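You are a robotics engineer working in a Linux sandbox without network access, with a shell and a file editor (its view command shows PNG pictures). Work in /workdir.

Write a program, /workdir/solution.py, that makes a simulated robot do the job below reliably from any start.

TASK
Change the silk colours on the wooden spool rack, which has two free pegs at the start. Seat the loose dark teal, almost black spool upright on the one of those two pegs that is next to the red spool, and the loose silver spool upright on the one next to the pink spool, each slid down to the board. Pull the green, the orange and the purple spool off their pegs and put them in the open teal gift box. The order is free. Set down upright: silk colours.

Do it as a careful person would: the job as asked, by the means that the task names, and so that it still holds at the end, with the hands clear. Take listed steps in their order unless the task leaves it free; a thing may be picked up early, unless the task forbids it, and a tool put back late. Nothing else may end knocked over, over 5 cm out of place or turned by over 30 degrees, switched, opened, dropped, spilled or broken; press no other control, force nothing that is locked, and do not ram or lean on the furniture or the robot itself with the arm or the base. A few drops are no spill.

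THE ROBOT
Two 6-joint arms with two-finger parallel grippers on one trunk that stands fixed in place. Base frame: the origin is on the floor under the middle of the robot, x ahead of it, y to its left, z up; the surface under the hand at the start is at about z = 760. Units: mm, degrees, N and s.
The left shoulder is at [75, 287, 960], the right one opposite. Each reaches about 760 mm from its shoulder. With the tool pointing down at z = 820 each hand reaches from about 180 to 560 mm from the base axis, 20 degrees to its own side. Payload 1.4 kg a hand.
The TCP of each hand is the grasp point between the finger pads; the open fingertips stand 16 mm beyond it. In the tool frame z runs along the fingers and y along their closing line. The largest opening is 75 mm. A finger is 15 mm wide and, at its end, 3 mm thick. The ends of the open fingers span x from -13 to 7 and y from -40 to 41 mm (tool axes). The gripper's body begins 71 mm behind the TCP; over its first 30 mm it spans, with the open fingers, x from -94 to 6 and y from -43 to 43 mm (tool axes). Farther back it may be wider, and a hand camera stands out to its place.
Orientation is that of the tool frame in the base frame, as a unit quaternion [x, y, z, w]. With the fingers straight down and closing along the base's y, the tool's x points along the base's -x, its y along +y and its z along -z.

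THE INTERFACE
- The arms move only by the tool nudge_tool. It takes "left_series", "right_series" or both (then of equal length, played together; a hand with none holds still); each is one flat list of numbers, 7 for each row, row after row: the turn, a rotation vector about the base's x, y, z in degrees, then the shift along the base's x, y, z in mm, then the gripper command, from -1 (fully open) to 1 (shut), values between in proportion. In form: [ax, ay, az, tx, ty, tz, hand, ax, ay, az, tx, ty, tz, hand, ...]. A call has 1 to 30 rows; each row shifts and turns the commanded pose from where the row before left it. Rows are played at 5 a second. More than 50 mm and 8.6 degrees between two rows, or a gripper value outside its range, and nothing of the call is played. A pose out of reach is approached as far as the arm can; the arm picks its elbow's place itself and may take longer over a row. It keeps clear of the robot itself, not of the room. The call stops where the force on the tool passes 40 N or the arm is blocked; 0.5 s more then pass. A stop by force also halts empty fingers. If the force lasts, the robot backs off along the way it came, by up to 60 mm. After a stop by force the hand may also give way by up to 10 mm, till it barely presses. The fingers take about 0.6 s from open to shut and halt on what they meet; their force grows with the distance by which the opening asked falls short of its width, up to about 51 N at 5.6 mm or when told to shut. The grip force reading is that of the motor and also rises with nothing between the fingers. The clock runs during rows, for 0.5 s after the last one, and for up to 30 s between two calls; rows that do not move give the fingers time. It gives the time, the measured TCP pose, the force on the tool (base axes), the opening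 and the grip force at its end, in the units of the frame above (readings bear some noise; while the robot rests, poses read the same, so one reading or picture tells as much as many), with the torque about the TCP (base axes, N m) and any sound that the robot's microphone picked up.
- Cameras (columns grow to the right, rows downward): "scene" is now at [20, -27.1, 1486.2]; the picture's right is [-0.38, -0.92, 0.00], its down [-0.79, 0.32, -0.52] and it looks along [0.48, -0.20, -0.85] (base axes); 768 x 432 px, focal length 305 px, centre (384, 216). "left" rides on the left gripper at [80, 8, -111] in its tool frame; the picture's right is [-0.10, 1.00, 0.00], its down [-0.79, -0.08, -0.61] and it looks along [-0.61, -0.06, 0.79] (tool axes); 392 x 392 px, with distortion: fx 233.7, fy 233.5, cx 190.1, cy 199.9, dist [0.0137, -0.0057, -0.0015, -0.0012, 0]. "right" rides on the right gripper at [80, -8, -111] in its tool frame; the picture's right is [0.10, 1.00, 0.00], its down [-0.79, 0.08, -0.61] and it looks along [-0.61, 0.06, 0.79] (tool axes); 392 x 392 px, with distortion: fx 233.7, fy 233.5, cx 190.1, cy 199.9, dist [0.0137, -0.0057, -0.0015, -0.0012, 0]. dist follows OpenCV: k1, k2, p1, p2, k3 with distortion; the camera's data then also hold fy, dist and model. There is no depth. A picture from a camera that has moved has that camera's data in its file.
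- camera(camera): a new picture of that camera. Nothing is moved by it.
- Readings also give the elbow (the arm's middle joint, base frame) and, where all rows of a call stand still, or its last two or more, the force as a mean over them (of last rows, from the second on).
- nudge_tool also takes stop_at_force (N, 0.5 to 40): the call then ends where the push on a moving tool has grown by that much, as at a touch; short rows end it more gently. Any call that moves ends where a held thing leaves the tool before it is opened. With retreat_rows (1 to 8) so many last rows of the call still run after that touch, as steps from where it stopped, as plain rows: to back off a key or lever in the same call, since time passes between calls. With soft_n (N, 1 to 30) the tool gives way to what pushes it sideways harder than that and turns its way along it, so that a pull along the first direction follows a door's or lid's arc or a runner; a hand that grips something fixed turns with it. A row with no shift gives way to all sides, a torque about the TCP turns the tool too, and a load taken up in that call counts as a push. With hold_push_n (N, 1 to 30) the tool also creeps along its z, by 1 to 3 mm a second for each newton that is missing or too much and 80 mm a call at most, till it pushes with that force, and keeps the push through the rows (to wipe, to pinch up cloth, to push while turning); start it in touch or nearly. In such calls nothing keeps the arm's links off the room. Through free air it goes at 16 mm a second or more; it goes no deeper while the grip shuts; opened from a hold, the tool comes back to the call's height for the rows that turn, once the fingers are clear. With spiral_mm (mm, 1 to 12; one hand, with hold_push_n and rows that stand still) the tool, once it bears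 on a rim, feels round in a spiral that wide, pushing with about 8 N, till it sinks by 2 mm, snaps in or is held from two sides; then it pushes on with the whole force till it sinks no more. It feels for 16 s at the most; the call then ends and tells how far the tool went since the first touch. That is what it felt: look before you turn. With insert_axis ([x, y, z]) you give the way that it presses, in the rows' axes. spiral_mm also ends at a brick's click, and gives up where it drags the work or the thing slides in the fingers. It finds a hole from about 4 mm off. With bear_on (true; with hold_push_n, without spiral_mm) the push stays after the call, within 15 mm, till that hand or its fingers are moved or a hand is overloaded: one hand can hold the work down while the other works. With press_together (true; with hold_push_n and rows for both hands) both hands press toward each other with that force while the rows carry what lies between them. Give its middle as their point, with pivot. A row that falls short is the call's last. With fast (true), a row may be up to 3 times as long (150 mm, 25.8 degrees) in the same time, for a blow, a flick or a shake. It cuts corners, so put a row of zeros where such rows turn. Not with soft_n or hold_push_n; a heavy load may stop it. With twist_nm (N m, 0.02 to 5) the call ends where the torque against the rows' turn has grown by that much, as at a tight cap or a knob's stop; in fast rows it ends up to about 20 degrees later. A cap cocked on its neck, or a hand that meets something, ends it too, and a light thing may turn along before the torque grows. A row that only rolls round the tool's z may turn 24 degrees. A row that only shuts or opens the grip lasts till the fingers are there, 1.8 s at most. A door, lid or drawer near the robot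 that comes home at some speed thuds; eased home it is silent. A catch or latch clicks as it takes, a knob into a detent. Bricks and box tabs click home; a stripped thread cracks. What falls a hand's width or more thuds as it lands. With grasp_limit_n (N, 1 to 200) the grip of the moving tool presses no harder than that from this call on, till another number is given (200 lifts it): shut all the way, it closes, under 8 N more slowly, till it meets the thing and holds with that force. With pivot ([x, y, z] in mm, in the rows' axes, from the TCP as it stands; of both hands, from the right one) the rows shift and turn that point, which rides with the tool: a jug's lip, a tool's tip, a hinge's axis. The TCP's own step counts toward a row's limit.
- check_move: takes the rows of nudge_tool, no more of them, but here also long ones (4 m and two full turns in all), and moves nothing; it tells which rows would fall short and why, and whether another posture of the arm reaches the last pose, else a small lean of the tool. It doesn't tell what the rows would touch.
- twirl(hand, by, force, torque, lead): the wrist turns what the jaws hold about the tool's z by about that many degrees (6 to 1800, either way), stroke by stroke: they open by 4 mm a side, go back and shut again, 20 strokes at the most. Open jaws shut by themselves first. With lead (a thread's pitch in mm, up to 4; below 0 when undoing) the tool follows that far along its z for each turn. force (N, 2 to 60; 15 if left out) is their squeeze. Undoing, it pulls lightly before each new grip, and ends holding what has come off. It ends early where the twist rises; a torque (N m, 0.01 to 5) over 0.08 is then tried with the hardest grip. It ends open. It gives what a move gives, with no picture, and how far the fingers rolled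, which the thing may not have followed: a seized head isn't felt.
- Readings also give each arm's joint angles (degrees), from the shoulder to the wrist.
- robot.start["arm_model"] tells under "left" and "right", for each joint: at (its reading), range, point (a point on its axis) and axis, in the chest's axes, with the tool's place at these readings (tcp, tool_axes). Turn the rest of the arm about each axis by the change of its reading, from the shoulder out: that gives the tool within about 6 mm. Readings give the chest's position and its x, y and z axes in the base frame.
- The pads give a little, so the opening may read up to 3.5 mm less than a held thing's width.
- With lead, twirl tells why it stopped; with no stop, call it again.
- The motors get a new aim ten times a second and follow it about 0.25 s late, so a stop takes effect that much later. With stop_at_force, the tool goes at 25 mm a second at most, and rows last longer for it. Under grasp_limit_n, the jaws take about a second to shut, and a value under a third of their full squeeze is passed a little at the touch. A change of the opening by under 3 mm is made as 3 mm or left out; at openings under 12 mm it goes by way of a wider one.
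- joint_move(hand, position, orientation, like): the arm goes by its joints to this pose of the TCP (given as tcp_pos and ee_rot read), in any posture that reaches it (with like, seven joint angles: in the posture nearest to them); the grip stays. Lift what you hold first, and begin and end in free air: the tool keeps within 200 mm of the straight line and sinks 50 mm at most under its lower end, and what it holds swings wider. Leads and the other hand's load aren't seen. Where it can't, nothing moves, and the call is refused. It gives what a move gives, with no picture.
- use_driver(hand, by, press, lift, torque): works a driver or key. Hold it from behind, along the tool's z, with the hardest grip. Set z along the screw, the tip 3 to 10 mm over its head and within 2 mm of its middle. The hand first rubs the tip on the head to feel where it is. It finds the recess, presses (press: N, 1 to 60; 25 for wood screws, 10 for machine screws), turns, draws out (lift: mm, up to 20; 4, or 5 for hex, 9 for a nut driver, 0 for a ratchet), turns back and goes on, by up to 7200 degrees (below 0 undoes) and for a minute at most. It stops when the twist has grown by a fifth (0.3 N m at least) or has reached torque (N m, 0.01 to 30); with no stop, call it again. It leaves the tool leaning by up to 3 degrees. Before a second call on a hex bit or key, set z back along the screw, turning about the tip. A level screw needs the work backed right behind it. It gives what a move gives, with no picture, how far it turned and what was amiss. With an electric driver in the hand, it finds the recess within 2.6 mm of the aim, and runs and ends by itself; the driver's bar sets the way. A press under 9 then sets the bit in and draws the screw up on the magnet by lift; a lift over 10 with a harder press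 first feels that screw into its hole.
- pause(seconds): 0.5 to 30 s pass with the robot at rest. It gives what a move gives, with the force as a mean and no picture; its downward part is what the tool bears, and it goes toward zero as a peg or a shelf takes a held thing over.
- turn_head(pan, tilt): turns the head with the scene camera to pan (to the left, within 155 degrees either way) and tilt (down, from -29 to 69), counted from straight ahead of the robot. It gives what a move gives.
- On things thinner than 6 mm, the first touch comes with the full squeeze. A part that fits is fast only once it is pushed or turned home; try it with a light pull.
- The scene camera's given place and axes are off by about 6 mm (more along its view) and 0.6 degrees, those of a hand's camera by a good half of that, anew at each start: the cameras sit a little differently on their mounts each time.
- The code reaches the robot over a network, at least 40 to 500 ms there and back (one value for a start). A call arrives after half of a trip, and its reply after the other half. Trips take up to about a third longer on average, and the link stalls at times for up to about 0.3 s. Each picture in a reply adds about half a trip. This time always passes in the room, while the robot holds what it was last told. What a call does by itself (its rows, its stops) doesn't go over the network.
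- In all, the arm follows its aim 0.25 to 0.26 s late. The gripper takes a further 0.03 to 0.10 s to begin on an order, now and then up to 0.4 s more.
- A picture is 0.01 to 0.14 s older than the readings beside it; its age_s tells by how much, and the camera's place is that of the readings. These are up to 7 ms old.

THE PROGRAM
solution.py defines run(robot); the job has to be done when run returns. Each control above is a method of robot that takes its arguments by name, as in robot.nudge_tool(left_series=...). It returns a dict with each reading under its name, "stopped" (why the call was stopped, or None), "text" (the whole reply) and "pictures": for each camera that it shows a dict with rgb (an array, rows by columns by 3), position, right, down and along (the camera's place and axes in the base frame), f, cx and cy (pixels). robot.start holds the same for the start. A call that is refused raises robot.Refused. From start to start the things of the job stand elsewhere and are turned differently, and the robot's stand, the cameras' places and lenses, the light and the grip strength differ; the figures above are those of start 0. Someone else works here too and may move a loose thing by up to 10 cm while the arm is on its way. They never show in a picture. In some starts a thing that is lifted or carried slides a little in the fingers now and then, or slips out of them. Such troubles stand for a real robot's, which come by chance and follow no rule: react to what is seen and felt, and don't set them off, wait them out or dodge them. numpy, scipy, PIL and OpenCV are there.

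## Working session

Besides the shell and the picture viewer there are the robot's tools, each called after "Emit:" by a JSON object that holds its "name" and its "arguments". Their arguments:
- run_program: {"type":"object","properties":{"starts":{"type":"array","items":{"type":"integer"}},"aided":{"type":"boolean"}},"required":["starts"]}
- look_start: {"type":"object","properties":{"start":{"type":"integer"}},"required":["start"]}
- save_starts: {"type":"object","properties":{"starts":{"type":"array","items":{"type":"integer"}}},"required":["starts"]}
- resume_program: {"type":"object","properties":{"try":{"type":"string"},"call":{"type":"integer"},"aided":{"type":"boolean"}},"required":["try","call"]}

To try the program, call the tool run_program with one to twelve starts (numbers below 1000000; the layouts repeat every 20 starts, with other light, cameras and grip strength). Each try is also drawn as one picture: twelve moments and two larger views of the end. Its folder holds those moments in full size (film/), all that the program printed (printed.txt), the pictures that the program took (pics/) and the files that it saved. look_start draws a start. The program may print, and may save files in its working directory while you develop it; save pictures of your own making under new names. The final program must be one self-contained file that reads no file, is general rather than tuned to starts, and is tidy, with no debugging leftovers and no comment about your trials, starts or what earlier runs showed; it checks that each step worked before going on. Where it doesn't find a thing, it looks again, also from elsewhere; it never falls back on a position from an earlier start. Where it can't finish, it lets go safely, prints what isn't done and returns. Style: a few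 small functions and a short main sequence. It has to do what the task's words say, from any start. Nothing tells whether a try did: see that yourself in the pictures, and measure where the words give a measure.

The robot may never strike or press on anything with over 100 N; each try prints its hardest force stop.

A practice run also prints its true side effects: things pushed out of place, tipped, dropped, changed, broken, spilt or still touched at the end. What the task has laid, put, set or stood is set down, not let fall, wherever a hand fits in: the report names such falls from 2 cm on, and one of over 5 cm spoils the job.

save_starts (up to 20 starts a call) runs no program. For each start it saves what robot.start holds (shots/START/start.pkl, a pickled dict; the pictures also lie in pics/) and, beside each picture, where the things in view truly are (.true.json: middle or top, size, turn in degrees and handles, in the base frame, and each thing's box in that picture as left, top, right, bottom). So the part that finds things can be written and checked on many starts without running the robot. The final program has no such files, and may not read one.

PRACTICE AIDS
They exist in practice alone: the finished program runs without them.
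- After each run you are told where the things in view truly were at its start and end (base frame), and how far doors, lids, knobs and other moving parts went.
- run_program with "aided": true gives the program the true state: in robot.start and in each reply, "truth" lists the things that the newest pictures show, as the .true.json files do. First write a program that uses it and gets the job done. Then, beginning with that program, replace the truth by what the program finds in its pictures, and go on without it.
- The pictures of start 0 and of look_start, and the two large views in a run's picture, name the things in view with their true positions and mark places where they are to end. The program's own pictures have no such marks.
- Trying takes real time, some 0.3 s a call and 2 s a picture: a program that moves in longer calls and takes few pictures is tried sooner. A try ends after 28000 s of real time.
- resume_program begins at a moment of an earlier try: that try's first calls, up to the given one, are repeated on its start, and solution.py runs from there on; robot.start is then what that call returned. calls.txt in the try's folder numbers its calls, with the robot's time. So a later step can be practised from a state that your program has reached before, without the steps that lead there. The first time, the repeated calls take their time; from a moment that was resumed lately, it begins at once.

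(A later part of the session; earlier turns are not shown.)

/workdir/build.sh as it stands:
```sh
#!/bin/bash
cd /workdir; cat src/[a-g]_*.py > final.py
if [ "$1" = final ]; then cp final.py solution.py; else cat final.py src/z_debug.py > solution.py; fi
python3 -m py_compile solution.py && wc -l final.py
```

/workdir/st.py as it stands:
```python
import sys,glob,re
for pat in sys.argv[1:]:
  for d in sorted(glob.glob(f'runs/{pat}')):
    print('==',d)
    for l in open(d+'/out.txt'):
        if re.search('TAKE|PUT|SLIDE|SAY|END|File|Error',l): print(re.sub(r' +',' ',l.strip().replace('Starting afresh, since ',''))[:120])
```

Emit:
{"name": "run_program", "arguments": {"starts": [85,86], "aided": true}}

```text
start 85: the program ran to its end; ended at 683 s after 365 calls; force stops 0; side effects: none; picture: runs/018_start85/film.png
truly, at the start (base frame, mm): spare silk spool middle [471.0, -23.0, 788.0], turned 54.0 degrees; second front peg top [494.0, -84.0, 774.0], turned -135.0 degrees; spare silk spool middle [374.0, -88.0, 788.0], turned -66.0 degrees; fourth front peg top [426.0, -152.0, 774.0], turned -135.0 degrees; silk thread spool middle [505.0, -162.0, 802.0], turned -119.0 degrees; gift box middle [562.0, 115.0, 796.0], turned 132.0 degrees; silk thread spool middle [573.0, -94.0, 802.0], turned 147.0 degrees; silk thread spool middle [535.0, -129.0, 802.0], turned -166.0 degrees; silk thread spool middle [358.0, -218.0, 802.0], turned 100.0 degrees; silk thread spool middle [392.0, -189.0, 802.0], turned 53.0 degrees; silk thread spool middle [402.0, -264.0, 802.0], turned 22.0 degrees; silk thread spool middle [435.0, -231.0, 802.0], turned -25.0 degrees; silk thread spool middle [462.0, -118.0, 802.0], turned -41.0 degrees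; silk thread spool middle [470.0, -194.0, 802.0], turned -72.0 degrees; glue cap middle [437.0, -297.0, 779.0], turned 49.0 degrees; spool rack middle [465.0, -157.0, 791.0], turned -135.0 degrees
truly, at the end (base frame, mm): spare silk spool middle [491.0, -86.0, 802.0], turned 46.0 degrees; second front peg top [494.0, -84.0, 774.0], turned -135.0 degrees; spare silk spool middle [425.0, -155.0, 802.0], turned -66.0 degrees; fourth front peg top [426.0, -152.0, 774.0], turned -135.0 degrees; silk thread spool middle [563.0, 91.0, 791.0], turned -151.0 degrees; gift box middle [560.0, 116.0, 796.0], turned 132.0 degrees; silk thread spool middle [540.0, 122.0, 791.0], turned -161.0 degrees; silk thread spool middle [593.0, 123.0, 791.0], turned -99.0 degrees; round stone middle [277.0, -531.0, 765.0], turned -10.0 degrees; oval stone middle [221.0, -564.0, 765.0], turned -128.0 degrees; oval stone middle [241.0, -565.0, 765.0], turned -56.0 degrees; round stone middle [264.0, -559.0, 765.0], turned 12.0 degrees; stone tray middle [255.0, -573.0, 767.0], turned -135.0 degrees; oval stone middle [247.0, -582.0, 765.0], turned -125.0 degrees; round stone middle [261.0, -583.0, 765.0], turned 25.0 degrees; silk thread spool middle [402.0, -264.0, 802.0], turned 22.0 degrees
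Starting afresh, since slipped
All five spools are in their places.

start 86: the program ran to its end; ended at 643 s after 355 calls; force stops 0; side effects: none; picture: runs/018_start86/film.png
truly, at the start (base frame, mm): spare silk spool middle [460.0, -16.0, 788.0], turned -168.0 degrees; second front peg top [529.0, -49.0, 774.0], turned -135.0 degrees; spare silk spool middle [373.0, -77.0, 788.0], turned 162.0 degrees; fourth front peg top [461.0, -117.0, 774.0], turned -135.0 degrees; silk thread spool middle [540.0, -127.0, 802.0], turned -119.0 degrees; gift box middle [597.0, 156.0, 796.0], turned 120.0 degrees; silk thread spool middle [609.0, -59.0, 802.0], turned 147.0 degrees; silk thread spool middle [571.0, -93.0, 802.0], turned -166.0 degrees; silk thread spool middle [393.0, -183.0, 802.0], turned 100.0 degrees; silk thread spool middle [427.0, -153.0, 802.0], turned 53.0 degrees; silk thread spool middle [437.0, -228.0, 802.0], turned 22.0 degrees; silk thread spool middle [470.0, -196.0, 802.0], turned -25.0 degrees; silk thread spool middle [506.0, -159.0, 802.0], turned -72.0 degrees; glue cap middle [473.0, -262.0, 779.0], turned 49.0 degrees; silk thread spool middle [498.0, -83.0, 802.0], turned -41.0 degrees; spool rack middle [500.0, -122.0, 791.0], turned -135.0 degrees
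truly, at the end (base frame, mm): spare silk spool middle [524.0, -48.0, 802.0], turned -175.0 degrees; second front peg top [529.0, -49.0, 774.0], turned -135.0 degrees; spare silk spool middle [461.0, -117.0, 802.0], turned 153.0 degrees; fourth front peg top [461.0, -117.0, 774.0], turned -135.0 degrees; silk thread spool middle [629.0, 152.0, 791.0], turned -68.0 degrees; gift box middle [599.0, 155.0, 796.0], turned 120.0 degrees; silk thread spool middle [590.0, 128.0, 791.0], turned 105.0 degrees; silk thread spool middle [597.0, 178.0, 791.0], turned -86.0 degrees; oval stone middle [257.0, -529.0, 765.0], turned -128.0 degrees; oval stone middle [277.0, -530.0, 765.0], turned -56.0 degrees; round stone middle [312.0, -496.0, 765.0], turned -10.0 degrees; round stone middle [307.0, -509.0, 765.0], turned -59.0 degrees; round stone middle [300.0, -524.0, 765.0], turned 12.0 degrees; stone tray middle [290.0, -537.0, 767.0], turned -135.0 degrees; oval stone middle [321.0, -533.0, 765.0], turned -12.0 degrees; oval stone middle [337.0, -520.0, 765.0], turned -102.0 degrees
truly, parts that move: glue gun trigger turns from 0 (shut) to 22 (open) degrees: -0 at the start, -0 to -0 on the way, -0 at the end
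Starting afresh, since slipped
Starting afresh, since slipped
All five spools are in their places.
```

```bash
cd /workdir && ./build.sh
```

```text
1079 final.py
```

Emit:
{"name": "run_program", "arguments": {"starts": [92,93,95,96,98,99,100,103,104,107,109,110], "aided": true}}

```text
start 92: the program ran to its end; ended at 1152 s after 542 calls; force stops 1, the hardest at 40 N; side effects: gift box was pushed out of place; spool green is still touched; picture: runs/019_start92/film.png
truly, at the start (base frame, mm): spare silk spool middle [532.0, 64.0, 788.0], turned 7.0 degrees; second front peg top [600.0, -49.0, 774.0], turned -135.0 degrees; spare silk spool middle [419.0, -112.0, 788.0], turned 149.0 degrees; fourth front peg top [532.0, -117.0, 774.0], turned -135.0 degrees; silk thread spool middle [611.0, -127.0, 802.0], turned -119.0 degrees; gift box middle [742.0, 27.0, 796.0], turned -40.0 degrees; silk thread spool middle [679.0, -59.0, 802.0], turned 147.0 degrees; silk thread spool middle [641.0, -93.0, 802.0], turned -166.0 degrees; silk thread spool middle [464.0, -183.0, 802.0], turned 100.0 degrees; silk thread spool middle [498.0, -153.0, 802.0], turned 53.0 degrees; silk thread spool middle [508.0, -228.0, 802.0], turned 22.0 degrees; silk thread spool middle [541.0, -196.0, 802.0], turned -25.0 degrees; silk thread spool middle [568.0, -83.0, 802.0], turned -41.0 degrees; silk thread spool middle [576.0, -159.0, 802.0], turned -72.0 degrees; spool rack middle [571.0, -122.0, 791.0], turned -135.0 degrees
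truly, at the end (base frame, mm): spare silk spool middle [599.0, -50.0, 802.0], turned -13.0 degrees; second front peg top [600.0, -49.0, 774.0], turned -135.0 degrees; spare silk spool middle [534.0, -116.0, 802.0], turned 143.0 degrees; fourth front peg top [532.0, -117.0, 774.0], turned -135.0 degrees; silk thread spool middle [680.0, 101.0, 791.0], turned -65.0 degrees; gift box middle [647.0, 102.0, 796.0], turned -41.0 degrees; silk thread spool middle [638.0, 111.0, 861.0], turned 113.0 degrees; silk thread spool middle [653.0, 71.0, 791.0], turned -133.0 degrees; silk thread spool middle [635.0, -16.0, 802.0], turned -135.0 degrees; silk thread spool middle [568.0, -83.0, 802.0], turned -41.0 degrees; spool rack middle [571.0, -122.0, 791.0], turned -135.0 degrees; silk strand middle [875.0, 46.0, 761.0]; oval stone middle [327.0, -529.0, 765.0], turned -128.0 degrees; oval stone middle [348.0, -530.0, 765.0], turned -56.0 degrees; silk thread spool middle [576.0, -159.0, 802.0], turned -72.0 degrees; oval stone middle [353.0, -547.0, 765.0], turned -125.0 degrees
ng afresh, since a place is out of the left arm's reach
Starting afresh, since a place is out of the left arm's reach
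Starting afresh, since a place is out of the left arm's reach
Starting afresh, since a place is out of the left arm's reach
Starting afresh, since a place is out of the left arm's reach
Starting afresh, since a place is out of the left arm's reach
Starting afresh, since a place is out of the left arm's reach
Starting afresh, since a place is out of the left arm's reach
Starting afresh, since a place is out of the left arm's reach
Starting afresh, since a place is out of the left arm's reach
Starting afresh, since a place is out of the left arm's reach
Starting afresh, since a place is out of the left arm's reach
Starting afresh, since a place is out of the left arm's reach
Starting afresh, since a place is out of the left arm's reach
Starting afresh, since a place is out of the left arm's reach
Starting afresh, since a place is out of the left arm's reach
Starting afresh, since a place is out of the left arm's reach
Starting afresh, since a place is out of the left arm's reach
Starting afresh, since a place is out of the left arm's reach
Starting afresh, since a place is out of the left arm's reach
Starting afresh, since a place is out of the left arm's reach
Starting afresh, since a place is out of the left arm's reach
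Starting afresh, since a place is out of the left arm's reach
Starting afresh, since a place is out of the left arm's reach
Starting afresh, since a place is out of the left arm's reach
Starting afresh, since a place is out of the left arm's reach
Starting afresh, since a place is out of the left arm's reach
Starting afresh, since a place is out of the left arm's reach
Starting afresh, since a place is out of the left arm's reach
Starting afresh, since a place is out of the left arm's reach
Starting afresh, since a place is out of the left arm's reach
Starting afresh, since a place is out of the left arm's reach
Starting afresh, since a place is out of the left arm's reach
Starting afresh, since a place is out of the left arm's reach
Starting afresh, since a place is out of the left arm's reach
Starting afresh, since a place is out of the left arm's reach
Starting afresh, since a place is out of the left arm's reach
Starting afresh, since a place is out of the left arm's reach
Not done: standing the purple spool in its place, standing the orange spool in its place, standing the green spool in its place, putting the box back

start 93: the program ran to its end; ended at 645 s after 302 calls; force stops 0; side effects: none; picture: runs/019_start93/film.png
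truly, at the start (base frame, mm): spare silk spool middle [470.0, 74.0, 788.0], turned -152.0 degrees; second front peg top [564.0, -13.0, 774.0], turned -135.0 degrees; spare silk spool middle [383.0, -71.0, 788.0], turned -66.0 degrees; fourth front peg top [497.0, -81.0, 774.0], turned -135.0 degrees; silk thread spool middle [575.0, -91.0, 802.0], turned -119.0 degrees; gift box middle [603.0, 169.0, 796.0], turned -124.0 degrees; silk thread spool middle [644.0, -24.0, 802.0], turned 147.0 degrees; silk thread spool middle [606.0, -58.0, 802.0], turned -166.0 degrees; silk thread spool middle [428.0, -147.0, 802.0], turned 100.0 degrees; silk thread spool middle [462.0, -118.0, 802.0], turned 53.0 degrees; silk thread spool middle [473.0, -193.0, 802.0], turned 22.0 degrees; silk thread spool middle [505.0, -161.0, 802.0], turned -25.0 degrees; silk thread spool middle [533.0, -48.0, 802.0], turned -41.0 degrees; silk thread spool middle [541.0, -124.0, 802.0], turned -72.0 degrees; spool rack middle [535.0, -86.0, 791.0], turned -135.0 degrees; silk thread spool middle [600.0, 19.0, 802.0], turned -135.0 degrees
truly, at the end (base frame, mm): spare silk spool middle [565.0, -14.0, 802.0], turned -165.0 degrees; second front peg top [564.0, -13.0, 774.0], turned -135.0 degrees; spare silk spool middle [496.0, -82.0, 802.0], turned -74.0 degrees; fourth front peg top [496.0, -81.0, 774.0], turned -135.0 degrees; silk thread spool middle [637.0, 176.0, 791.0], turned -74.0 degrees; gift box middle [603.0, 170.0, 796.0], turned -125.0 degrees; silk thread spool middle [608.0, 173.0, 791.0], turned 139.0 degrees; silk thread spool middle [608.0, 142.0, 791.0], turned 176.0 degrees; oval stone middle [292.0, -494.0, 765.0], turned -128.0 degrees; oval stone middle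 [312.0, -495.0, 765.0], turned -56.0 degrees; oval stone middle [318.0, -512.0, 765.0], turned -125.0 degrees; round stone middle [335.0, -489.0, 765.0], turned 12.0 degrees; stone tray middle [325.0, -502.0, 767.0], turned -135.0 degrees; round stone middle [348.0, -461.0, 765.0], turned -10.0 degrees; round stone middle [331.0, -513.0, 765.0], turned 25.0 degrees; oval stone middle [356.0, -498.0, 765.0], turned -12.0 degrees
truly, parts that move: glue gun trigger turns from 0 (shut) to 22 (open) degrees: -0 at the start, -0 to -0 on the way, -0 at the end
All five spools are in their places.

start 95: the program ran to its end; ended at 548 s after 331 calls; force stops 0; side effects: none; picture: runs/019_start95/film.png
truly, at the start (base frame, mm): spare silk spool middle [444.0, 74.0, 788.0], turned 7.0 degrees; second front peg top [494.0, -13.0, 774.0], turned -135.0 degrees; spare silk spool middle [313.0, 12.0, 788.0], turned 37.0 degrees; fourth front peg top [426.0, -81.0, 774.0], turned -135.0 degrees; silk thread spool middle [505.0, -91.0, 802.0], turned -119.0 degrees; gift box middle [640.0, 127.0, 796.0], turned 39.0 degrees; silk thread spool middle [573.0, -24.0, 802.0], turned 147.0 degrees; silk thread spool middle [535.0, -58.0, 802.0], turned -166.0 degrees; silk thread spool middle [358.0, -147.0, 802.0], turned 100.0 degrees; silk thread spool middle [392.0, -118.0, 802.0], turned 53.0 degrees; silk thread spool middle [402.0, -193.0, 802.0], turned 22.0 degrees; silk thread spool middle [435.0, -161.0, 802.0], turned -25.0 degrees; silk thread spool middle [462.0, -48.0, 802.0], turned -41.0 degrees; silk thread spool middle [470.0, -124.0, 802.0], turned -72.0 degrees; spool rack middle [465.0, -86.0, 791.0], turned -135.0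 degrees; silk thread spool middle [529.0, 19.0, 802.0], turned -135.0 degrees
truly, at the end (base frame, mm): spare silk spool middle [493.0, -14.0, 802.0], turned -9.0 degrees; second front peg top [494.0, -13.0, 774.0], turned -135.0 degrees; spare silk spool middle [426.0, -82.0, 802.0], turned 18.0 degrees; fourth front peg top [426.0, -81.0, 774.0], turned -135.0 degrees; silk thread spool middle [652.0, 100.0, 791.0], turned -119.0 degrees; gift box middle [644.0, 126.0, 796.0], turned 39.0 degrees; silk thread spool middle [623.0, 123.0, 791.0], turned 115.0 degrees; silk thread spool middle [660.0, 138.0, 791.0], turned -146.0 degrees; oval stone middle [221.0, -494.0, 765.0], turned -128.0 degrees; oval stone middle [241.0, -495.0, 765.0], turned -56.0 degrees; round stone middle [277.0, -461.0, 765.0], turned -10.0 degrees; round stone middle [272.0, -474.0, 765.0], turned -59.0 degrees; round stone middle [264.0, -489.0, 765.0], turned 12.0 degrees; oval stone middle [247.0, -512.0, 765.0], turned -125.0 degrees; stone tray middle [255.0, -502.0, 767.0], turned -135.0 degrees; round stone middle [261.0, -513.0, 765.0], turned 25.0 degrees
truly, parts that move: glue gun trigger turns from 0 (shut) to 22 (open) degrees: -0 at the start, -0 to -0 on the way, -0 at the end; kitchen scale tare button slides from 0 (shut) to 2 (open) mm: -0 at the start, -0 to -0 on the way, -0 at the end
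All five spools are in their places.

start 96: the program ran to its end; ended at 587 s after 336 calls; force stops 0; side effects: none; picture: runs/019_start96/film.png
truly, at the start (base frame, mm): spare silk spool middle [515.0, 46.0, 788.0], turned 63.0 degrees; second front peg top [529.0, -49.0, 774.0], turned -135.0 degrees; spare silk spool middle [355.0, -58.0, 788.0], turned -60.0 degrees; fourth front peg top [461.0, -117.0, 774.0], turned -135.0 degrees; silk thread spool middle [540.0, -127.0, 802.0], turned -119.0 degrees; gift box middle [638.0, 141.0, 796.0], turned 9.0 degrees; silk thread spool middle [609.0, -59.0, 802.0], turned 147.0 degrees; silk thread spool middle [571.0, -93.0, 802.0], turned -166.0 degrees; silk thread spool middle [393.0, -183.0, 802.0], turned 100.0 degrees; silk thread spool middle [427.0, -153.0, 802.0], turned 53.0 degrees; silk thread spool middle [437.0, -228.0, 802.0], turned 22.0 degrees; silk thread spool middle [470.0, -196.0, 802.0], turned -25.0 degrees; silk thread spool middle [506.0, -159.0, 802.0], turned -72.0 degrees; silk thread spool middle [498.0, -83.0, 802.0], turned -41.0 degrees; glue cap middle [473.0, -262.0, 779.0], turned 49.0 degrees; spool rack middle [500.0, -122.0, 791.0], turned -135.0 degrees
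truly, at the end (base frame, mm): spare silk spool middle [528.0, -49.0, 802.0], turned 76.0 degrees; second front peg top [529.0, -49.0, 774.0], turned -135.0 degrees; spare silk spool middle [461.0, -117.0, 802.0], turned -75.0 degrees; fourth front peg top [461.0, -117.0, 774.0], turned -135.0 degrees; silk thread spool middle [667.0, 120.0, 791.0], turned -118.0 degrees; gift box middle [641.0, 141.0, 796.0], turned 8.0 degrees; silk thread spool middle [643.0, 143.0, 791.0], turned -171.0 degrees; silk thread spool middle [666.0, 164.0, 791.0], turned -112.0 degrees; oval stone middle [257.0, -529.0, 765.0], turned -128.0 degrees; oval stone middle [277.0, -530.0, 765.0], turned -56.0 degrees; round stone middle [312.0, -496.0, 765.0], turned -10.0 degrees; round stone middle [307.0, -509.0, 765.0], turned -59.0 degrees; round stone middle [300.0, -524.0, 765.0], turned 12.0 degrees; oval stone middle [282.0, -547.0, 765.0], turned -125.0 degrees; stone tray middle [290.0, -537.0, 767.0], turned -135.0 degrees; round stone middle [296.0, -548.0, 765.0], turned 25.0 degrees
truly, parts that move: kitchen scale tare button slides from 0 (shut) to 2 (open) mm: -0 at the start, -0 to -0 on the way, -0 at the end
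All five spools are in their places.

start 98: the program ran to its end; ended at 606 s after 320 calls; force stops 0; side effects: none; picture: runs/019_start98/film.png
truly, at the start (base frame, mm): spare silk spool middle [555.0, 125.0, 788.0], turned 125.0 degrees; second front peg top [564.0, -14.0, 774.0], turned -135.0 degrees; spare silk spool middle [400.0, -79.0, 788.0], turned 133.0 degrees; fourth front peg top [497.0, -81.0, 774.0], turned -135.0 degrees; silk thread spool middle [575.0, -92.0, 802.0], turned -119.0 degrees; gift box middle [634.0, 199.0, 796.0], turned -95.0 degrees; silk thread spool middle [644.0, -24.0, 802.0], turned 147.0 degrees; silk thread spool middle [606.0, -58.0, 802.0], turned -166.0 degrees; silk thread spool middle [428.0, -147.0, 802.0], turned 100.0 degrees; silk thread spool middle [462.0, -118.0, 802.0], turned 53.0 degrees; silk thread spool middle [472.0, -193.0, 802.0], turned 22.0 degrees; silk thread spool middle [505.0, -161.0, 802.0], turned -25.0 degrees; silk thread spool middle [533.0, -48.0, 802.0], turned -41.0 degrees; silk thread spool middle [541.0, -124.0, 802.0], turned -72.0 degrees; glue cap middle [508.0, -226.0, 779.0], turned 49.0 degrees; spool rack middle [535.0, -86.0, 791.0], turned -135.0 degrees
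truly, at the end (base frame, mm): spare silk spool middle [565.0, -12.0, 802.0], turned 89.0 degrees; second front peg top [564.0, -14.0, 774.0], turned -135.0 degrees; spare silk spool middle [496.0, -82.0, 802.0], turned 124.0 degrees; fourth front peg top [497.0, -81.0, 774.0], turned -135.0 degrees; silk thread spool middle [660.0, 217.0, 791.0], turned -79.0 degrees; gift box middle [634.0, 200.0, 796.0], turned -96.0 degrees; silk thread spool middle [631.0, 211.0, 791.0], turned 168.0 degrees; silk thread spool middle [651.0, 180.0, 791.0], turned -157.0 degrees; oval stone middle [292.0, -494.0, 765.0], turned -128.0 degrees; oval stone middle [312.0, -495.0, 765.0], turned -56.0 degrees; oval stone middle [318.0, -512.0, 765.0], turned -125.0 degrees; stone tray middle [325.0, -502.0, 767.0], turned -135.0 degrees; round stone middle [342.0, -474.0, 765.0], turned -59.0 degrees; round stone middle [347.0, -461.0, 765.0], turned -10.0 degrees; round stone middle [331.0, -513.0, 765.0], turned 25.0 degrees; steel dish middle [428.0, -583.0, 776.0], turned -135.0 degrees
All five spools are in their places.

start 99: the program ran to its end; ended at 734 s after 391 calls; force stops 0; side effects: none; picture: runs/019_start99/film.png
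truly, at the start (base frame, mm): spare silk spool middle [465.0, -23.0, 788.0], turned 91.0 degrees; second front peg top [529.0, -49.0, 774.0], turned -135.0 degrees; spare silk spool middle [365.0, -28.0, 788.0], turned 149.0 degrees; fourth front peg top [461.0, -117.0, 774.0], turned -135.0 degrees; silk thread spool middle [540.0, -127.0, 802.0], turned -119.0 degrees; gift box middle [718.0, 91.0, 796.0], turned -110.0 degrees; silk thread spool middle [609.0, -59.0, 802.0], turned 147.0 degrees; silk thread spool middle [571.0, -93.0, 802.0], turned -166.0 degrees; silk thread spool middle [393.0, -183.0, 802.0], turned 100.0 degrees; silk thread spool middle [427.0, -153.0, 802.0], turned 53.0 degrees; silk thread spool middle [437.0, -228.0, 802.0], turned 22.0 degrees; silk thread spool middle [470.0, -196.0, 802.0], turned -25.0 degrees; silk thread spool middle [506.0, -159.0, 802.0], turned -72.0 degrees; glue cap middle [473.0, -262.0, 779.0], turned 49.0 degrees; silk thread spool middle [498.0, -83.0, 802.0], turned -41.0 degrees; spool rack middle [500.0, -122.0, 791.0], turned -135.0 degrees
truly, at the end (base frame, mm): spare silk spool middle [531.0, -48.0, 802.0], turned 84.0 degrees; second front peg top [529.0, -49.0, 774.0], turned -135.0 degrees; spare silk spool middle [461.0, -117.0, 802.0], turned 114.0 degrees; fourth front peg top [461.0, -117.0, 774.0], turned -135.0 degrees; silk thread spool middle [736.0, 114.0, 791.0], turned -58.0 degrees; gift box middle [706.0, 98.0, 796.0], turned -109.0 degrees; silk thread spool middle [705.0, 95.0, 791.0], turned 164.0 degrees; silk thread spool middle [729.0, 68.0, 791.0], turned -169.0 degrees; oval stone middle [257.0, -529.0, 765.0], turned -128.0 degrees; oval stone middle [277.0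, -530.0, 765.0], turned -56.0 degrees; round stone middle [312.0, -496.0, 765.0], turned -10.0 degrees; round stone middle [307.0, -509.0, 765.0], turned -59.0 degrees; round stone middle [300.0, -524.0, 765.0], turned 12.0 degrees; oval stone middle [282.0, -547.0, 765.0], turned -125.0 degrees; stone tray middle [290.0, -537.0, 767.0], turned -135.0 degrees; round stone middle [296.0, -548.0, 765.0], turned 25.0 degrees
All five spools are in their places.

start 100: the program ran to its end; ended at 538 s after 319 calls; force stops 0; side effects: none; picture: runs/019_start100/film.png
truly, at the start (base frame, mm): spare silk spool middle [424.0, -12.0, 788.0], turned -22.0 degrees; second front peg top [494.0, -84.0, 774.0], turned -135.0 degrees; spare silk spool middle [330.0, -62.0, 788.0], turned 162.0 degrees; fourth front peg top [426.0, -152.0, 774.0], turned -135.0 degrees; silk thread spool middle [505.0, -162.0, 802.0], turned -119.0 degrees; gift box middle [623.0, 47.0, 796.0], turned -36.0 degrees; silk thread spool middle [573.0, -94.0, 802.0], turned 147.0 degrees; silk thread spool middle [535.0, -129.0, 802.0], turned -166.0 degrees; silk thread spool middle [358.0, -218.0, 802.0], turned 100.0 degrees; silk thread spool middle [392.0, -189.0, 802.0], turned 53.0 degrees; silk thread spool middle [402.0, -264.0, 802.0], turned 22.0 degrees; silk thread spool middle [435.0, -231.0, 802.0], turned -25.0 degrees; silk thread spool middle [470.0, -195.0, 802.0], turned -72.0 degrees; glue cap middle [437.0, -297.0, 779.0], turned 49.0 degrees; silk thread spool middle [462.0, -119.0, 802.0], turned -41.0 degrees; spool rack middle [465.0, -157.0, 791.0], turned -135.0 degrees
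truly, at the end (base frame, mm): spare silk spool middle [491.0, -85.0, 802.0], turned -33.0 degrees; second front peg top [494.0, -84.0, 774.0], turned -135.0 degrees; spare silk spool middle [425.0, -153.0, 802.0], turned 144.0 degrees; fourth front peg top [426.0, -152.0, 774.0], turned -135.0 degrees; silk thread spool middle [647.0, 52.0, 791.0], turned -97.0 degrees; gift box middle [621.0, 46.0, 796.0], turned -34.0 degrees; silk thread spool middle [608.0, 45.0, 791.0], turned 148.0 degrees; silk thread spool middle [629.0, 17.0, 791.0], turned -172.0 degrees; round stone middle [277.0, -531.0, 765.0], turned -10.0 degrees; oval stone middle [221.0, -564.0, 765.0], turned -128.0 degrees; round stone middle [272.0, -545.0, 765.0], turned -59.0 degrees; oval stone middle [241.0, -565.0, 765.0], turned -56.0 degrees; round stone middle [264.0, -559.0, 765.0], turned 12.0 degrees; stone tray middle [255.0, -573.0, 767.0], turned -135.0 degrees; oval stone middle [247.0, -583.0, 765.0], turned -125.0 degrees; oval stone middle [301.0, -556.0, 765.0], turned -102.0 degrees
All five spools are in their places.

start 103: the program ran to its end; ended at 678 s after 408 calls; force stops 0; side effects: none; picture: runs/019_start103/film.png
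truly, at the start (base frame, mm): spare silk spool middle [570.0, 117.0, 788.0], turned 120.0 degrees; second front peg top [564.0, -13.0, 774.0], turned -135.0 degrees; spare silk spool middle [453.0, -35.0, 788.0], turned -134.0 degrees; fourth front peg top [497.0, -81.0, 774.0], turned -135.0 degrees; silk thread spool middle [575.0, -91.0, 802.0], turned -119.0 degrees; gift box middle [707.0, 84.0, 796.0], turned -125.0 degrees; silk thread spool middle [644.0, -24.0, 802.0], turned 147.0 degrees; silk thread spool middle [606.0, -58.0, 802.0], turned -166.0 degrees; silk thread spool middle [428.0, -147.0, 802.0], turned 100.0 degrees; silk thread spool middle [462.0, -118.0, 802.0], turned 53.0 degrees; silk thread spool middle [473.0, -193.0, 802.0], turned 22.0 degrees; silk thread spool middle [505.0, -161.0, 802.0], turned -25.0 degrees; silk thread spool middle [533.0, -48.0, 802.0], turned -41.0 degrees; silk thread spool middle [541.0, -124.0, 802.0], turned -72.0 degrees; spool rack middle [535.0, -86.0, 791.0], turned -135.0 degrees; silk thread spool middle [600.0, 19.0, 802.0], turned -135.0 degrees
truly, at the end (base frame, mm): spare silk spool middle [564.0, -14.0, 802.0], turned 96.0 degrees; second front peg top [564.0, -13.0, 774.0], turned -135.0 degrees; spare silk spool middle [497.0, -81.0, 802.0], turned -142.0 degrees; fourth front peg top [497.0, -81.0, 774.0], turned -135.0 degrees; silk thread spool middle [727.0, 100.0, 791.0], turned -97.0 degrees; gift box middle [698.0, 96.0, 796.0], turned -125.0 degrees; silk thread spool middle [699.0, 100.0, 791.0], turned 140.0 degrees; silk thread spool middle [703.0, 67.0, 791.0], turned 168.0 degrees; oval stone middle [292.0, -494.0, 765.0], turned -128.0 degrees; oval stone middle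 [312.0, -495.0, 765.0], turned -56.0 degrees; oval stone middle [318.0, -512.0, 765.0], turned -125.0 degrees; round stone middle [335.0, -489.0, 765.0], turned 12.0 degrees; stone tray middle [325.0, -502.0, 767.0], turned -135.0 degrees; round stone middle [348.0, -461.0, 765.0], turned -10.0 degrees; round stone middle [331.0, -513.0, 765.0], turned 25.0 degrees; round stone middle [361.0, -513.0, 765.0], turned -66.0 degrees
truly, parts that move: glue stick slides from 0 (shut) to 55 (open) mm: 0 at the start, 0 to 0 on the way, 0 at the end
All five spools are in their places.

start 104: the program ran to its end; ended at 623 s after 344 calls; force stops 0; side effects: none; picture: runs/019_start104/film.png
truly, at the start (base frame, mm): spare silk spool middle [545.0, 54.0, 788.0], turned 69.0 degrees; second front peg top [564.0, -14.0, 774.0], turned -135.0 degrees; spare silk spool middle [407.0, -37.0, 788.0], turned -125.0 degrees; fourth front peg top [497.0, -81.0, 774.0], turned -135.0 degrees; silk thread spool middle [575.0, -92.0, 802.0], turned -119.0 degrees; gift box middle [643.0, 132.0, 796.0], turned 10.0 degrees; silk thread spool middle [644.0, -24.0, 802.0], turned 147.0 degrees; silk thread spool middle [606.0, -58.0, 802.0], turned -166.0 degrees; silk thread spool middle [428.0, -147.0, 802.0], turned 100.0 degrees; silk thread spool middle [462.0, -118.0, 802.0], turned 53.0 degrees; silk thread spool middle [472.0, -193.0, 802.0], turned 22.0 degrees; silk thread spool middle [505.0, -161.0, 802.0], turned -25.0 degrees; silk thread spool middle [541.0, -124.0, 802.0], turned -72.0 degrees; silk thread spool middle [533.0, -48.0, 802.0], turned -41.0 degrees; glue cap middle [508.0, -226.0, 779.0], turned 49.0 degrees; spool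 rack middle [535.0, -86.0, 791.0], turned -135.0 degrees
truly, at the end (base frame, mm): spare silk spool middle [567.0, -14.0, 802.0], turned 52.0 degrees; second front peg top [564.0, -14.0, 774.0], turned -135.0 degrees; spare silk spool middle [496.0, -81.0, 802.0], turned -136.0 degrees; fourth front peg top [497.0, -81.0, 774.0], turned -135.0 degrees; silk thread spool middle [672.0, 116.0, 791.0], turned -102.0 degrees; gift box middle [643.0, 132.0, 796.0], turned 10.0 degrees; silk thread spool middle [639.0, 121.0, 791.0], turned -175.0 degrees; silk thread spool middle [660.0, 155.0, 791.0], turned -102.0 degrees; oval stone middle [292.0, -494.0, 765.0], turned -128.0 degrees; oval stone middle [312.0, -495.0, 765.0], turned -56.0 degrees; oval stone middle [318.0, -512.0, 765.0], turned -125.0 degrees; round stone middle [335.0, -489.0, 765.0], turned 12.0 degrees; stone tray middle [325.0, -502.0, 767.0], turned -135.0 degrees; round stone middle [347.0, -461.0, 765.0], turned -10.0 degrees; round stone middle [331.0, -513.0, 765.0], turned 25.0 degrees; round stone middle [360.0, -513.0, 765.0], turned -66.0 degrees
All five spools are in their places.

start 107: the program ran to its end; ended at 1264 s after 617 calls; force stops 0; side effects: none; picture: runs/019_start107/film.png
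truly, at the start (base frame, mm): spare silk spool middle [497.0, 57.0, 788.0], turned -129.0 degrees; second front peg top [564.0, -84.0, 774.0], turned -135.0 degrees; spare silk spool middle [438.0, -110.0, 788.0], turned -18.0 degrees; fourth front peg top [497.0, -152.0, 774.0], turned -135.0 degrees; silk thread spool middle [575.0, -162.0, 802.0], turned -119.0 degrees; gift box middle [681.0, 93.0, 796.0], turned 162.0 degrees; silk thread spool middle [644.0, -94.0, 802.0], turned 147.0 degrees; silk thread spool middle [606.0, -129.0, 802.0], turned -166.0 degrees; silk thread spool middle [428.0, -218.0, 802.0], turned 100.0 degrees; silk thread spool middle [462.0, -189.0, 802.0], turned 53.0 degrees; silk thread spool middle [473.0, -264.0, 802.0], turned 22.0 degrees; silk thread spool middle [505.0, -231.0, 802.0], turned -25.0 degrees; silk thread spool middle [533.0, -118.0, 802.0], turned -41.0 degrees; silk thread spool middle [541.0, -194.0, 802.0], turned -72.0 degrees; spool rack middle [535.0, -157.0, 791.0], turned -135.0 degrees; silk thread spool middle [600.0, -52.0, 802.0], turned -135.0 degrees
truly, at the end (base frame, mm): spare silk spool middle [563.0, -84.0, 802.0], turned -137.0 degrees; second front peg top [565.0, -84.0, 774.0], turned -135.0 degrees; spare silk spool middle [495.0, -154.0, 802.0], turned -26.0 degrees; fourth front peg top [497.0, -152.0, 774.0], turned -135.0 degrees; silk thread spool middle [684.0, 117.0, 791.0], turned -48.0 degrees; gift box middle [668.0, 99.0, 796.0], turned 160.0 degrees; silk thread spool middle [650.0, 97.0, 791.0], turned -151.0 degrees; silk thread spool middle [684.0, 79.0, 791.0], turned -109.0 degrees; oval stone middle [312.0, -565.0, 765.0], turned -56.0 degrees; round stone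 middle [348.0, -531.0, 765.0], turned -10.0 degrees; round stone middle [342.0, -545.0, 765.0], turned -59.0 degrees; round stone middle [335.0, -559.0, 765.0], turned 12.0 degrees; stone tray middle [325.0, -573.0, 767.0], turned -135.0 degrees; oval stone middle [318.0, -582.0, 765.0], turned -125.0 degrees; round stone middle [361.0, -583.0, 765.0], turned -66.0 degrees; silk thread spool middle [428.0, -218.0, 802.0], turned 100.0 degrees
truly, parts that move: glue gun trigger turns from 0 (shut) to 22 (open) degrees: -0 at the start, -0 to -0 on the way, -0 at the end
Starting afresh, since a place is out of the left arm's reach
All five spools are in their places.

start 109: the program ran to its end; ended at 991 s after 504 calls; force stops 0; side effects: none; picture: runs/019_start109/film.png
truly, at the start (base frame, mm): spare silk spool middle [579.0, 18.0, 788.0], turned 140.0 degrees; second front peg top [600.0, -49.0, 774.0], turned -135.0 degrees; spare silk spool middle [458.0, -60.0, 788.0], turned 7.0 degrees; fourth front peg top [532.0, -117.0, 774.0], turned -135.0 degrees; silk thread spool middle [611.0, -127.0, 802.0], turned -119.0 degrees; gift box middle [655.0, 144.0, 796.0], turned -63.0 degrees; silk thread spool middle [679.0, -59.0, 802.0], turned 147.0 degrees; silk thread spool middle [641.0, -93.0, 802.0], turned -166.0 degrees; silk thread spool middle [464.0, -183.0, 802.0], turned 100.0 degrees; silk thread spool middle [498.0, -153.0, 802.0], turned 53.0 degrees; silk thread spool middle [508.0, -228.0, 802.0], turned 22.0 degrees; silk thread spool middle [541.0, -196.0, 802.0], turned -25.0 degrees; silk thread spool middle [576.0, -159.0, 802.0], turned -72.0 degrees; glue cap middle [543.0, -262.0, 779.0], turned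 49.0 degrees; silk thread spool middle [568.0, -83.0, 802.0], turned -41.0 degrees; spool rack middle [571.0, -122.0, 791.0], turned -135.0 degrees
truly, at the end (base frame, mm): spare silk spool middle [603.0, -50.0, 802.0], turned 125.0 degrees; second front peg top [600.0, -49.0, 774.0], turned -135.0 degrees; spare silk spool middle [533.0, -117.0, 802.0], turned -1.0 degrees; fourth front peg top [532.0, -117.0, 774.0], turned -135.0 degrees; silk thread spool middle [671.0, 160.0, 791.0], turned -54.0 degrees; gift box middle [653.0, 144.0, 796.0], turned -62.0 degrees; silk thread spool middle [661.0, 122.0, 791.0], turned 87.0 degrees; silk thread spool middle [636.0, 155.0, 791.0], turned -47.0 degrees; oval stone middle [327.0, -529.0, 765.0], turned -128.0 degrees; oval stone middle [348.0, -530.0, 765.0], turned -56.0 degrees; oval stone middle [353.0, -547.0, 765.0], turned -125.0 degrees; stone tray middle [361.0, -537.0, 767.0], turned -135.0 degrees; cotton swab middle [364.0, -682.0, 762.0], turned -55.0 degrees; steel dish middle [463.0, -619.0, 776.0], turned -135.0 degrees; glue gun switch middle [183.0, -778.0, 791.0], slid to 0.0 (shut 0.0, open 8.0); glue gun trigger middle [221.0, -769.0, 776.0], turned to -0.0 degrees (shut 0.0, open 22.0)
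truly, parts that move: glue gun trigger turns from 0 (shut) to 22 (open) degrees: -0 at the start, -0 to -0 on the way, -0 at the end; glue gun switch slides from 0 (shut) to 8 (open) mm: 0 at the start, 0 to 0 on the way, 0 at the end
All five spools are in their places.

start 110: the program ran to its end; ended at 1115 s after 546 calls; force stops 0; side effects: none; picture: runs/019_start110/film.png
truly, at the start (base frame, mm): spare silk spool middle [552.0, 38.0, 788.0], turned 14.0 degrees; second front peg top [564.0, -84.0, 774.0], turned -135.0 degrees; spare silk spool middle [412.0, -106.0, 788.0], turned 64.0 degrees; fourth front peg top [497.0, -152.0, 774.0], turned -135.0 degrees; silk thread spool middle [575.0, -162.0, 802.0], turned -119.0 degrees; gift box middle [716.0, 52.0, 796.0], turned 134.0 degrees; silk thread spool middle [644.0, -94.0, 802.0], turned 147.0 degrees; silk thread spool middle [606.0, -129.0, 802.0], turned -166.0 degrees; silk thread spool middle [428.0, -218.0, 802.0], turned 100.0 degrees; silk thread spool middle [462.0, -189.0, 802.0], turned 53.0 degrees; silk thread spool middle [473.0, -264.0, 802.0], turned 22.0 degrees; silk thread spool middle [505.0, -231.0, 802.0], turned -25.0 degrees; silk thread spool middle [541.0, -194.0, 802.0], turned -72.0 degrees; silk thread spool middle [533.0, -118.0, 802.0], turned -41.0 degrees; glue cap middle [508.0, -297.0, 779.0], turned 49.0 degrees; spool rack middle [535.0, -157.0, 791.0], turned -135.0 degrees
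truly, at the end (base frame, mm): spare silk spool middle [565.0, -85.0, 802.0], turned -46.0 degrees; second front peg top [564.0, -84.0, 774.0], turned -135.0 degrees; spare silk spool middle [496.0, -153.0, 802.0], turned 62.0 degrees; fourth front peg top [497.0, -152.0, 774.0], turned -135.0 degrees; silk thread spool middle [708.0, 77.0, 791.0], turned -78.0 degrees; gift box middle [704.0, 56.0, 796.0], turned 134.0 degrees; silk thread spool middle [707.0, 17.0, 791.0], turned 113.0 degrees; silk thread spool middle [741.0, 48.0, 791.0], turned -122.0 degrees; oval stone middle [312.0, -565.0, 765.0], turned -56.0 degrees; round stone middle [348.0, -531.0, 765.0], turned -10.0 degrees; round stone middle [342.0, -545.0, 765.0], turned -59.0 degrees; round stone middle [335.0, -559.0, 765.0], turned 12.0 degrees; stone tray middle [325.0, -573.0, 767.0], turned -135.0 degrees; oval stone middle [318.0, -582.0, 765.0], turned -125.0 degrees; round stone middle [331.0, -583.0, 765.0], turned 25.0 degrees; silk thread spool middle [428.0, -218.0, 802.0], turned 100.0 degrees
All five spools are in their places.
```

```bash
cd /workdir && ls && ls runs | tail -30 && wc -l src/* && cat build.sh && python3 st.py 019_start92
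```

```text
__pycache__
build.sh
core_arm.py
dev.py
fault1.py
fault2.py
final.py
kin.py
lk.py
mkreplay.py
mock.py
mont.py
pack.py
pics
poses.pkl
reach.py
runs
sc.sh
shots
solution.py
src
src_v1
st.py
start0
t1.py
t10.py
t11.py
t12.py
t13.py
t14.py
t15.py
t16.py
t17.py
t18.py
t19.py
t2.py
t20.py
t21.py
t22.py
t23.py
t24.py
t25.py
t26.py
t27.py
t3.py
t30.py
t31.py
t32.py
t33.py
t34.py
t35.py
t36.py
t37.py
t38.py
t39.py
t4.py
t40.py
t41.py
t42.py
t43.py
t44.py
t45.py
t46.py
t47.py
t48.py
t49.py
t5.py
t50.py
t51.py
t52.py
t53.py
t6.py
t7.py
t8.py
t9.py
tab.py
v
vis0.py
013_start82
013_start83
013_start84
013_start85
013_start86
013_start87
013_start88
013_start89
013_start90
013_start91
014_start90
015_start90
016_start81
016_start85
017_start85
017_start86
018_start85
018_start86
019_start100
019_start103
019_start104
019_start107
019_start109
019_start110
019_start92
019_start93
019_start95
019_start96
019_start98
019_start99
   56 src/a_base.py
  156 src/b_things.py
  146 src/c_vision.py
  175 src/d_arm.py
  104 src/e_survey.py
   93 src/f_plan.py
  349 src/g_task.py
   80 src/z_debug.py
 1159 total
#!/bin/bash
cd /workdir; cat src/[a-g]_*.py > final.py
if [ "$1" = final ]; then cp final.py solution.py; else cat final.py src/z_debug.py > solution.py; fi
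python3 -m py_compile solution.py && wc -l final.py
== runs/019_start92
[10] TAKE right teal 37 38 [530.4 61.7 760. ] t 39.7
[38] PUT Peg [597.8 -52. 774. ] [0. 0. 0.] 37 t 90.5
[61] TAKE right silver 21 28 [ 416.4 -113.9 760. ] t 127.5
[89] PUT Peg [ 529.4 -119.3 774. ] [0. 0. 0.] 21 t 178.0
[115] SLIDE [-92 76 0]
[159] TAKE left purple 53 -38 [ 608.9 -130.2 774. ] t 312.9
[165] SAY the hand camera shows something else than expected
[172] TAKE right purple 33 17 [ 608.4 -130.8 774. ] t 377.2
[208] PUT Board [ 384.2 -151.3 760. ] [-150. 110. -0.] 31 t 463.4
[236] TAKE left purple 49 -54 [ 387.6 -149.6 760. ] t 509.3
[264] PUT Box [683.3 92.9 763. ] [ 20. -25. 3.] -19 t 582.4
[304] TAKE right orange 45 -5 [638.6 -96.7 774. ] t 646.4
[342] PUT Board [ 384.2 -151.3 760. ] [-150. 110. -0.] 31 t 735.0
[373] TAKE left orange 49 -54 [ 387.8 -149.9 760. ] t 785.4
[407] PUT Box [658. 62.4 763. ] [-20. -25. 3.] -55 t 864.2
[442] TAKE left green 61 -30 [676.6 -62.5 774. ] t 921.8
[483] PUT Board [555.3 17. 760. ] [ 90. 110. 0.] -66 t 1016.2
[506] TAKE left green 37 -30 [555.7 15.9 760. ] t 1059.0
[534] PUT Box [652.4 101.1 763. ] [6. 6. 3.] -31 t 1137.9
[542] SAY the left arm stopped: stopped in row 4 (left hand): the force on the tool passed its limit at 40 N (the readin
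[542] SAY a place is out of the left arm's reach
[542] SAY a place is out of the left arm's reach
[542] SAY a place is out of the left arm's reach
[542] SAY a place is out of the left arm's reach
[542] SAY a place is out of the left arm's reach
[542] SAY a place is out of the left arm's reach
[542] SAY a place is out of the left arm's reach
[542] SAY a place is out of the left arm's reach
[542] SAY a place is out of the left arm's reach
[542] SAY a place is out of the left arm's reach
[542] SAY a place is out of the left arm's reach
[542] SAY a place is out of the left arm's reach
[542] SAY a place is out of the left arm's reach
[542] SAY a place is out of the left arm's reach
[542] SAY a place is out of the left arm's reach
[542] SAY a place is out of the left arm's reach
[542] SAY a place is out of the left arm's reach
[542] SAY a place is out of the left arm's reach
[542] SAY a place is out of the left arm's reach
[542] SAY a place is out of the left arm's reach
[542] SAY a place is out of the left arm's reach
[542] SAY a place is out of the left arm's reach
[542] SAY a place is out of the left arm's reach
[542] SAY a place is out of the left arm's reach
[542] SAY a place is out of the left arm's reach
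[542] SAY a place is out of the left arm's reach
[542] SAY a place is out of the left arm's reach
[542] SAY a place is out of the left arm's reach
[542] SAY a place is out of the left arm's reach
[542] SAY a place is out of the left arm's reach
[542] SAY a place is out of the left arm's reach
[542] SAY a place is out of the left arm's reach
[542] SAY a place is out of the left arm's reach
[542] SAY a place is out of the left arm's reach
[542] SAY a place is out of the left arm's reach
[542] SAY a place is out of the left arm's reach
[542] SAY a place is out of the left arm's reach
[542] SAY a place is out of the left arm's reach
[542] SAY a place is out of the left arm's reach
[542] SAY a place is out of the left arm's reach
[542] SAY a place is out of the left arm's reach
[542] SAY a place is out of the left arm's reach
[542] SAY a place is out of the left arm's reach
[542] SAY a place is out of the left arm's reach
[542] SAY a place is out of the left arm's reach
[542] SAY a place is out of the left arm's reach
[542] SAY a place is out of the left arm's reach
[542] SAY a place is out of the left arm's reach
[542] SAY a place is out of the left arm's reach
[542] SAY a place is out of the left arm's reach
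[542] SAY a place is out of the left arm's reach
[542] SAY a place is out of the left arm's reach
[542] SAY a place is out of the left arm's reach
[542] SAY a place is out of the left arm's reach
[542] SAY a place is out of the left arm's reach
[542] SAY a place is out of the left arm's reach
[542] SAY a place is out of the left arm's reach
[542] SAY a place is out of the left arm's reach
[542] SAY a place is out of the left arm's reach
[542] SAY a place is out of the left arm's reach
[542] SAY a place is out of the left arm's reach
[542] SAY a place is out of the left arm's reach
[542] SAY a place is out of the left arm's reach
[542] SAY a place is out of the left arm's reach
[542] SAY a place is out of the left arm's reach
[542] SAY a place is out of the left arm's reach
[542] SAY a place is out of the left arm's reach
[542] SAY a place is out of the left arm's reach
[542] SAY a place is out of the left arm's reach
[542] SAY a place is out of the left arm's reach
[542] SAY a place is out of the left arm's reach
[542] SAY a place is out of the left arm's reach
[542] SAY a place is out of the left arm's reach
[542] SAY a place is out of the left arm's reach
[542] SAY a place is out of the left arm's reach
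[542] SAY Not done: standing the purple spool in its place, standing the orange spool in its place, standing the green s
[542] END clock 1151.5 cpu 206.653643463
```

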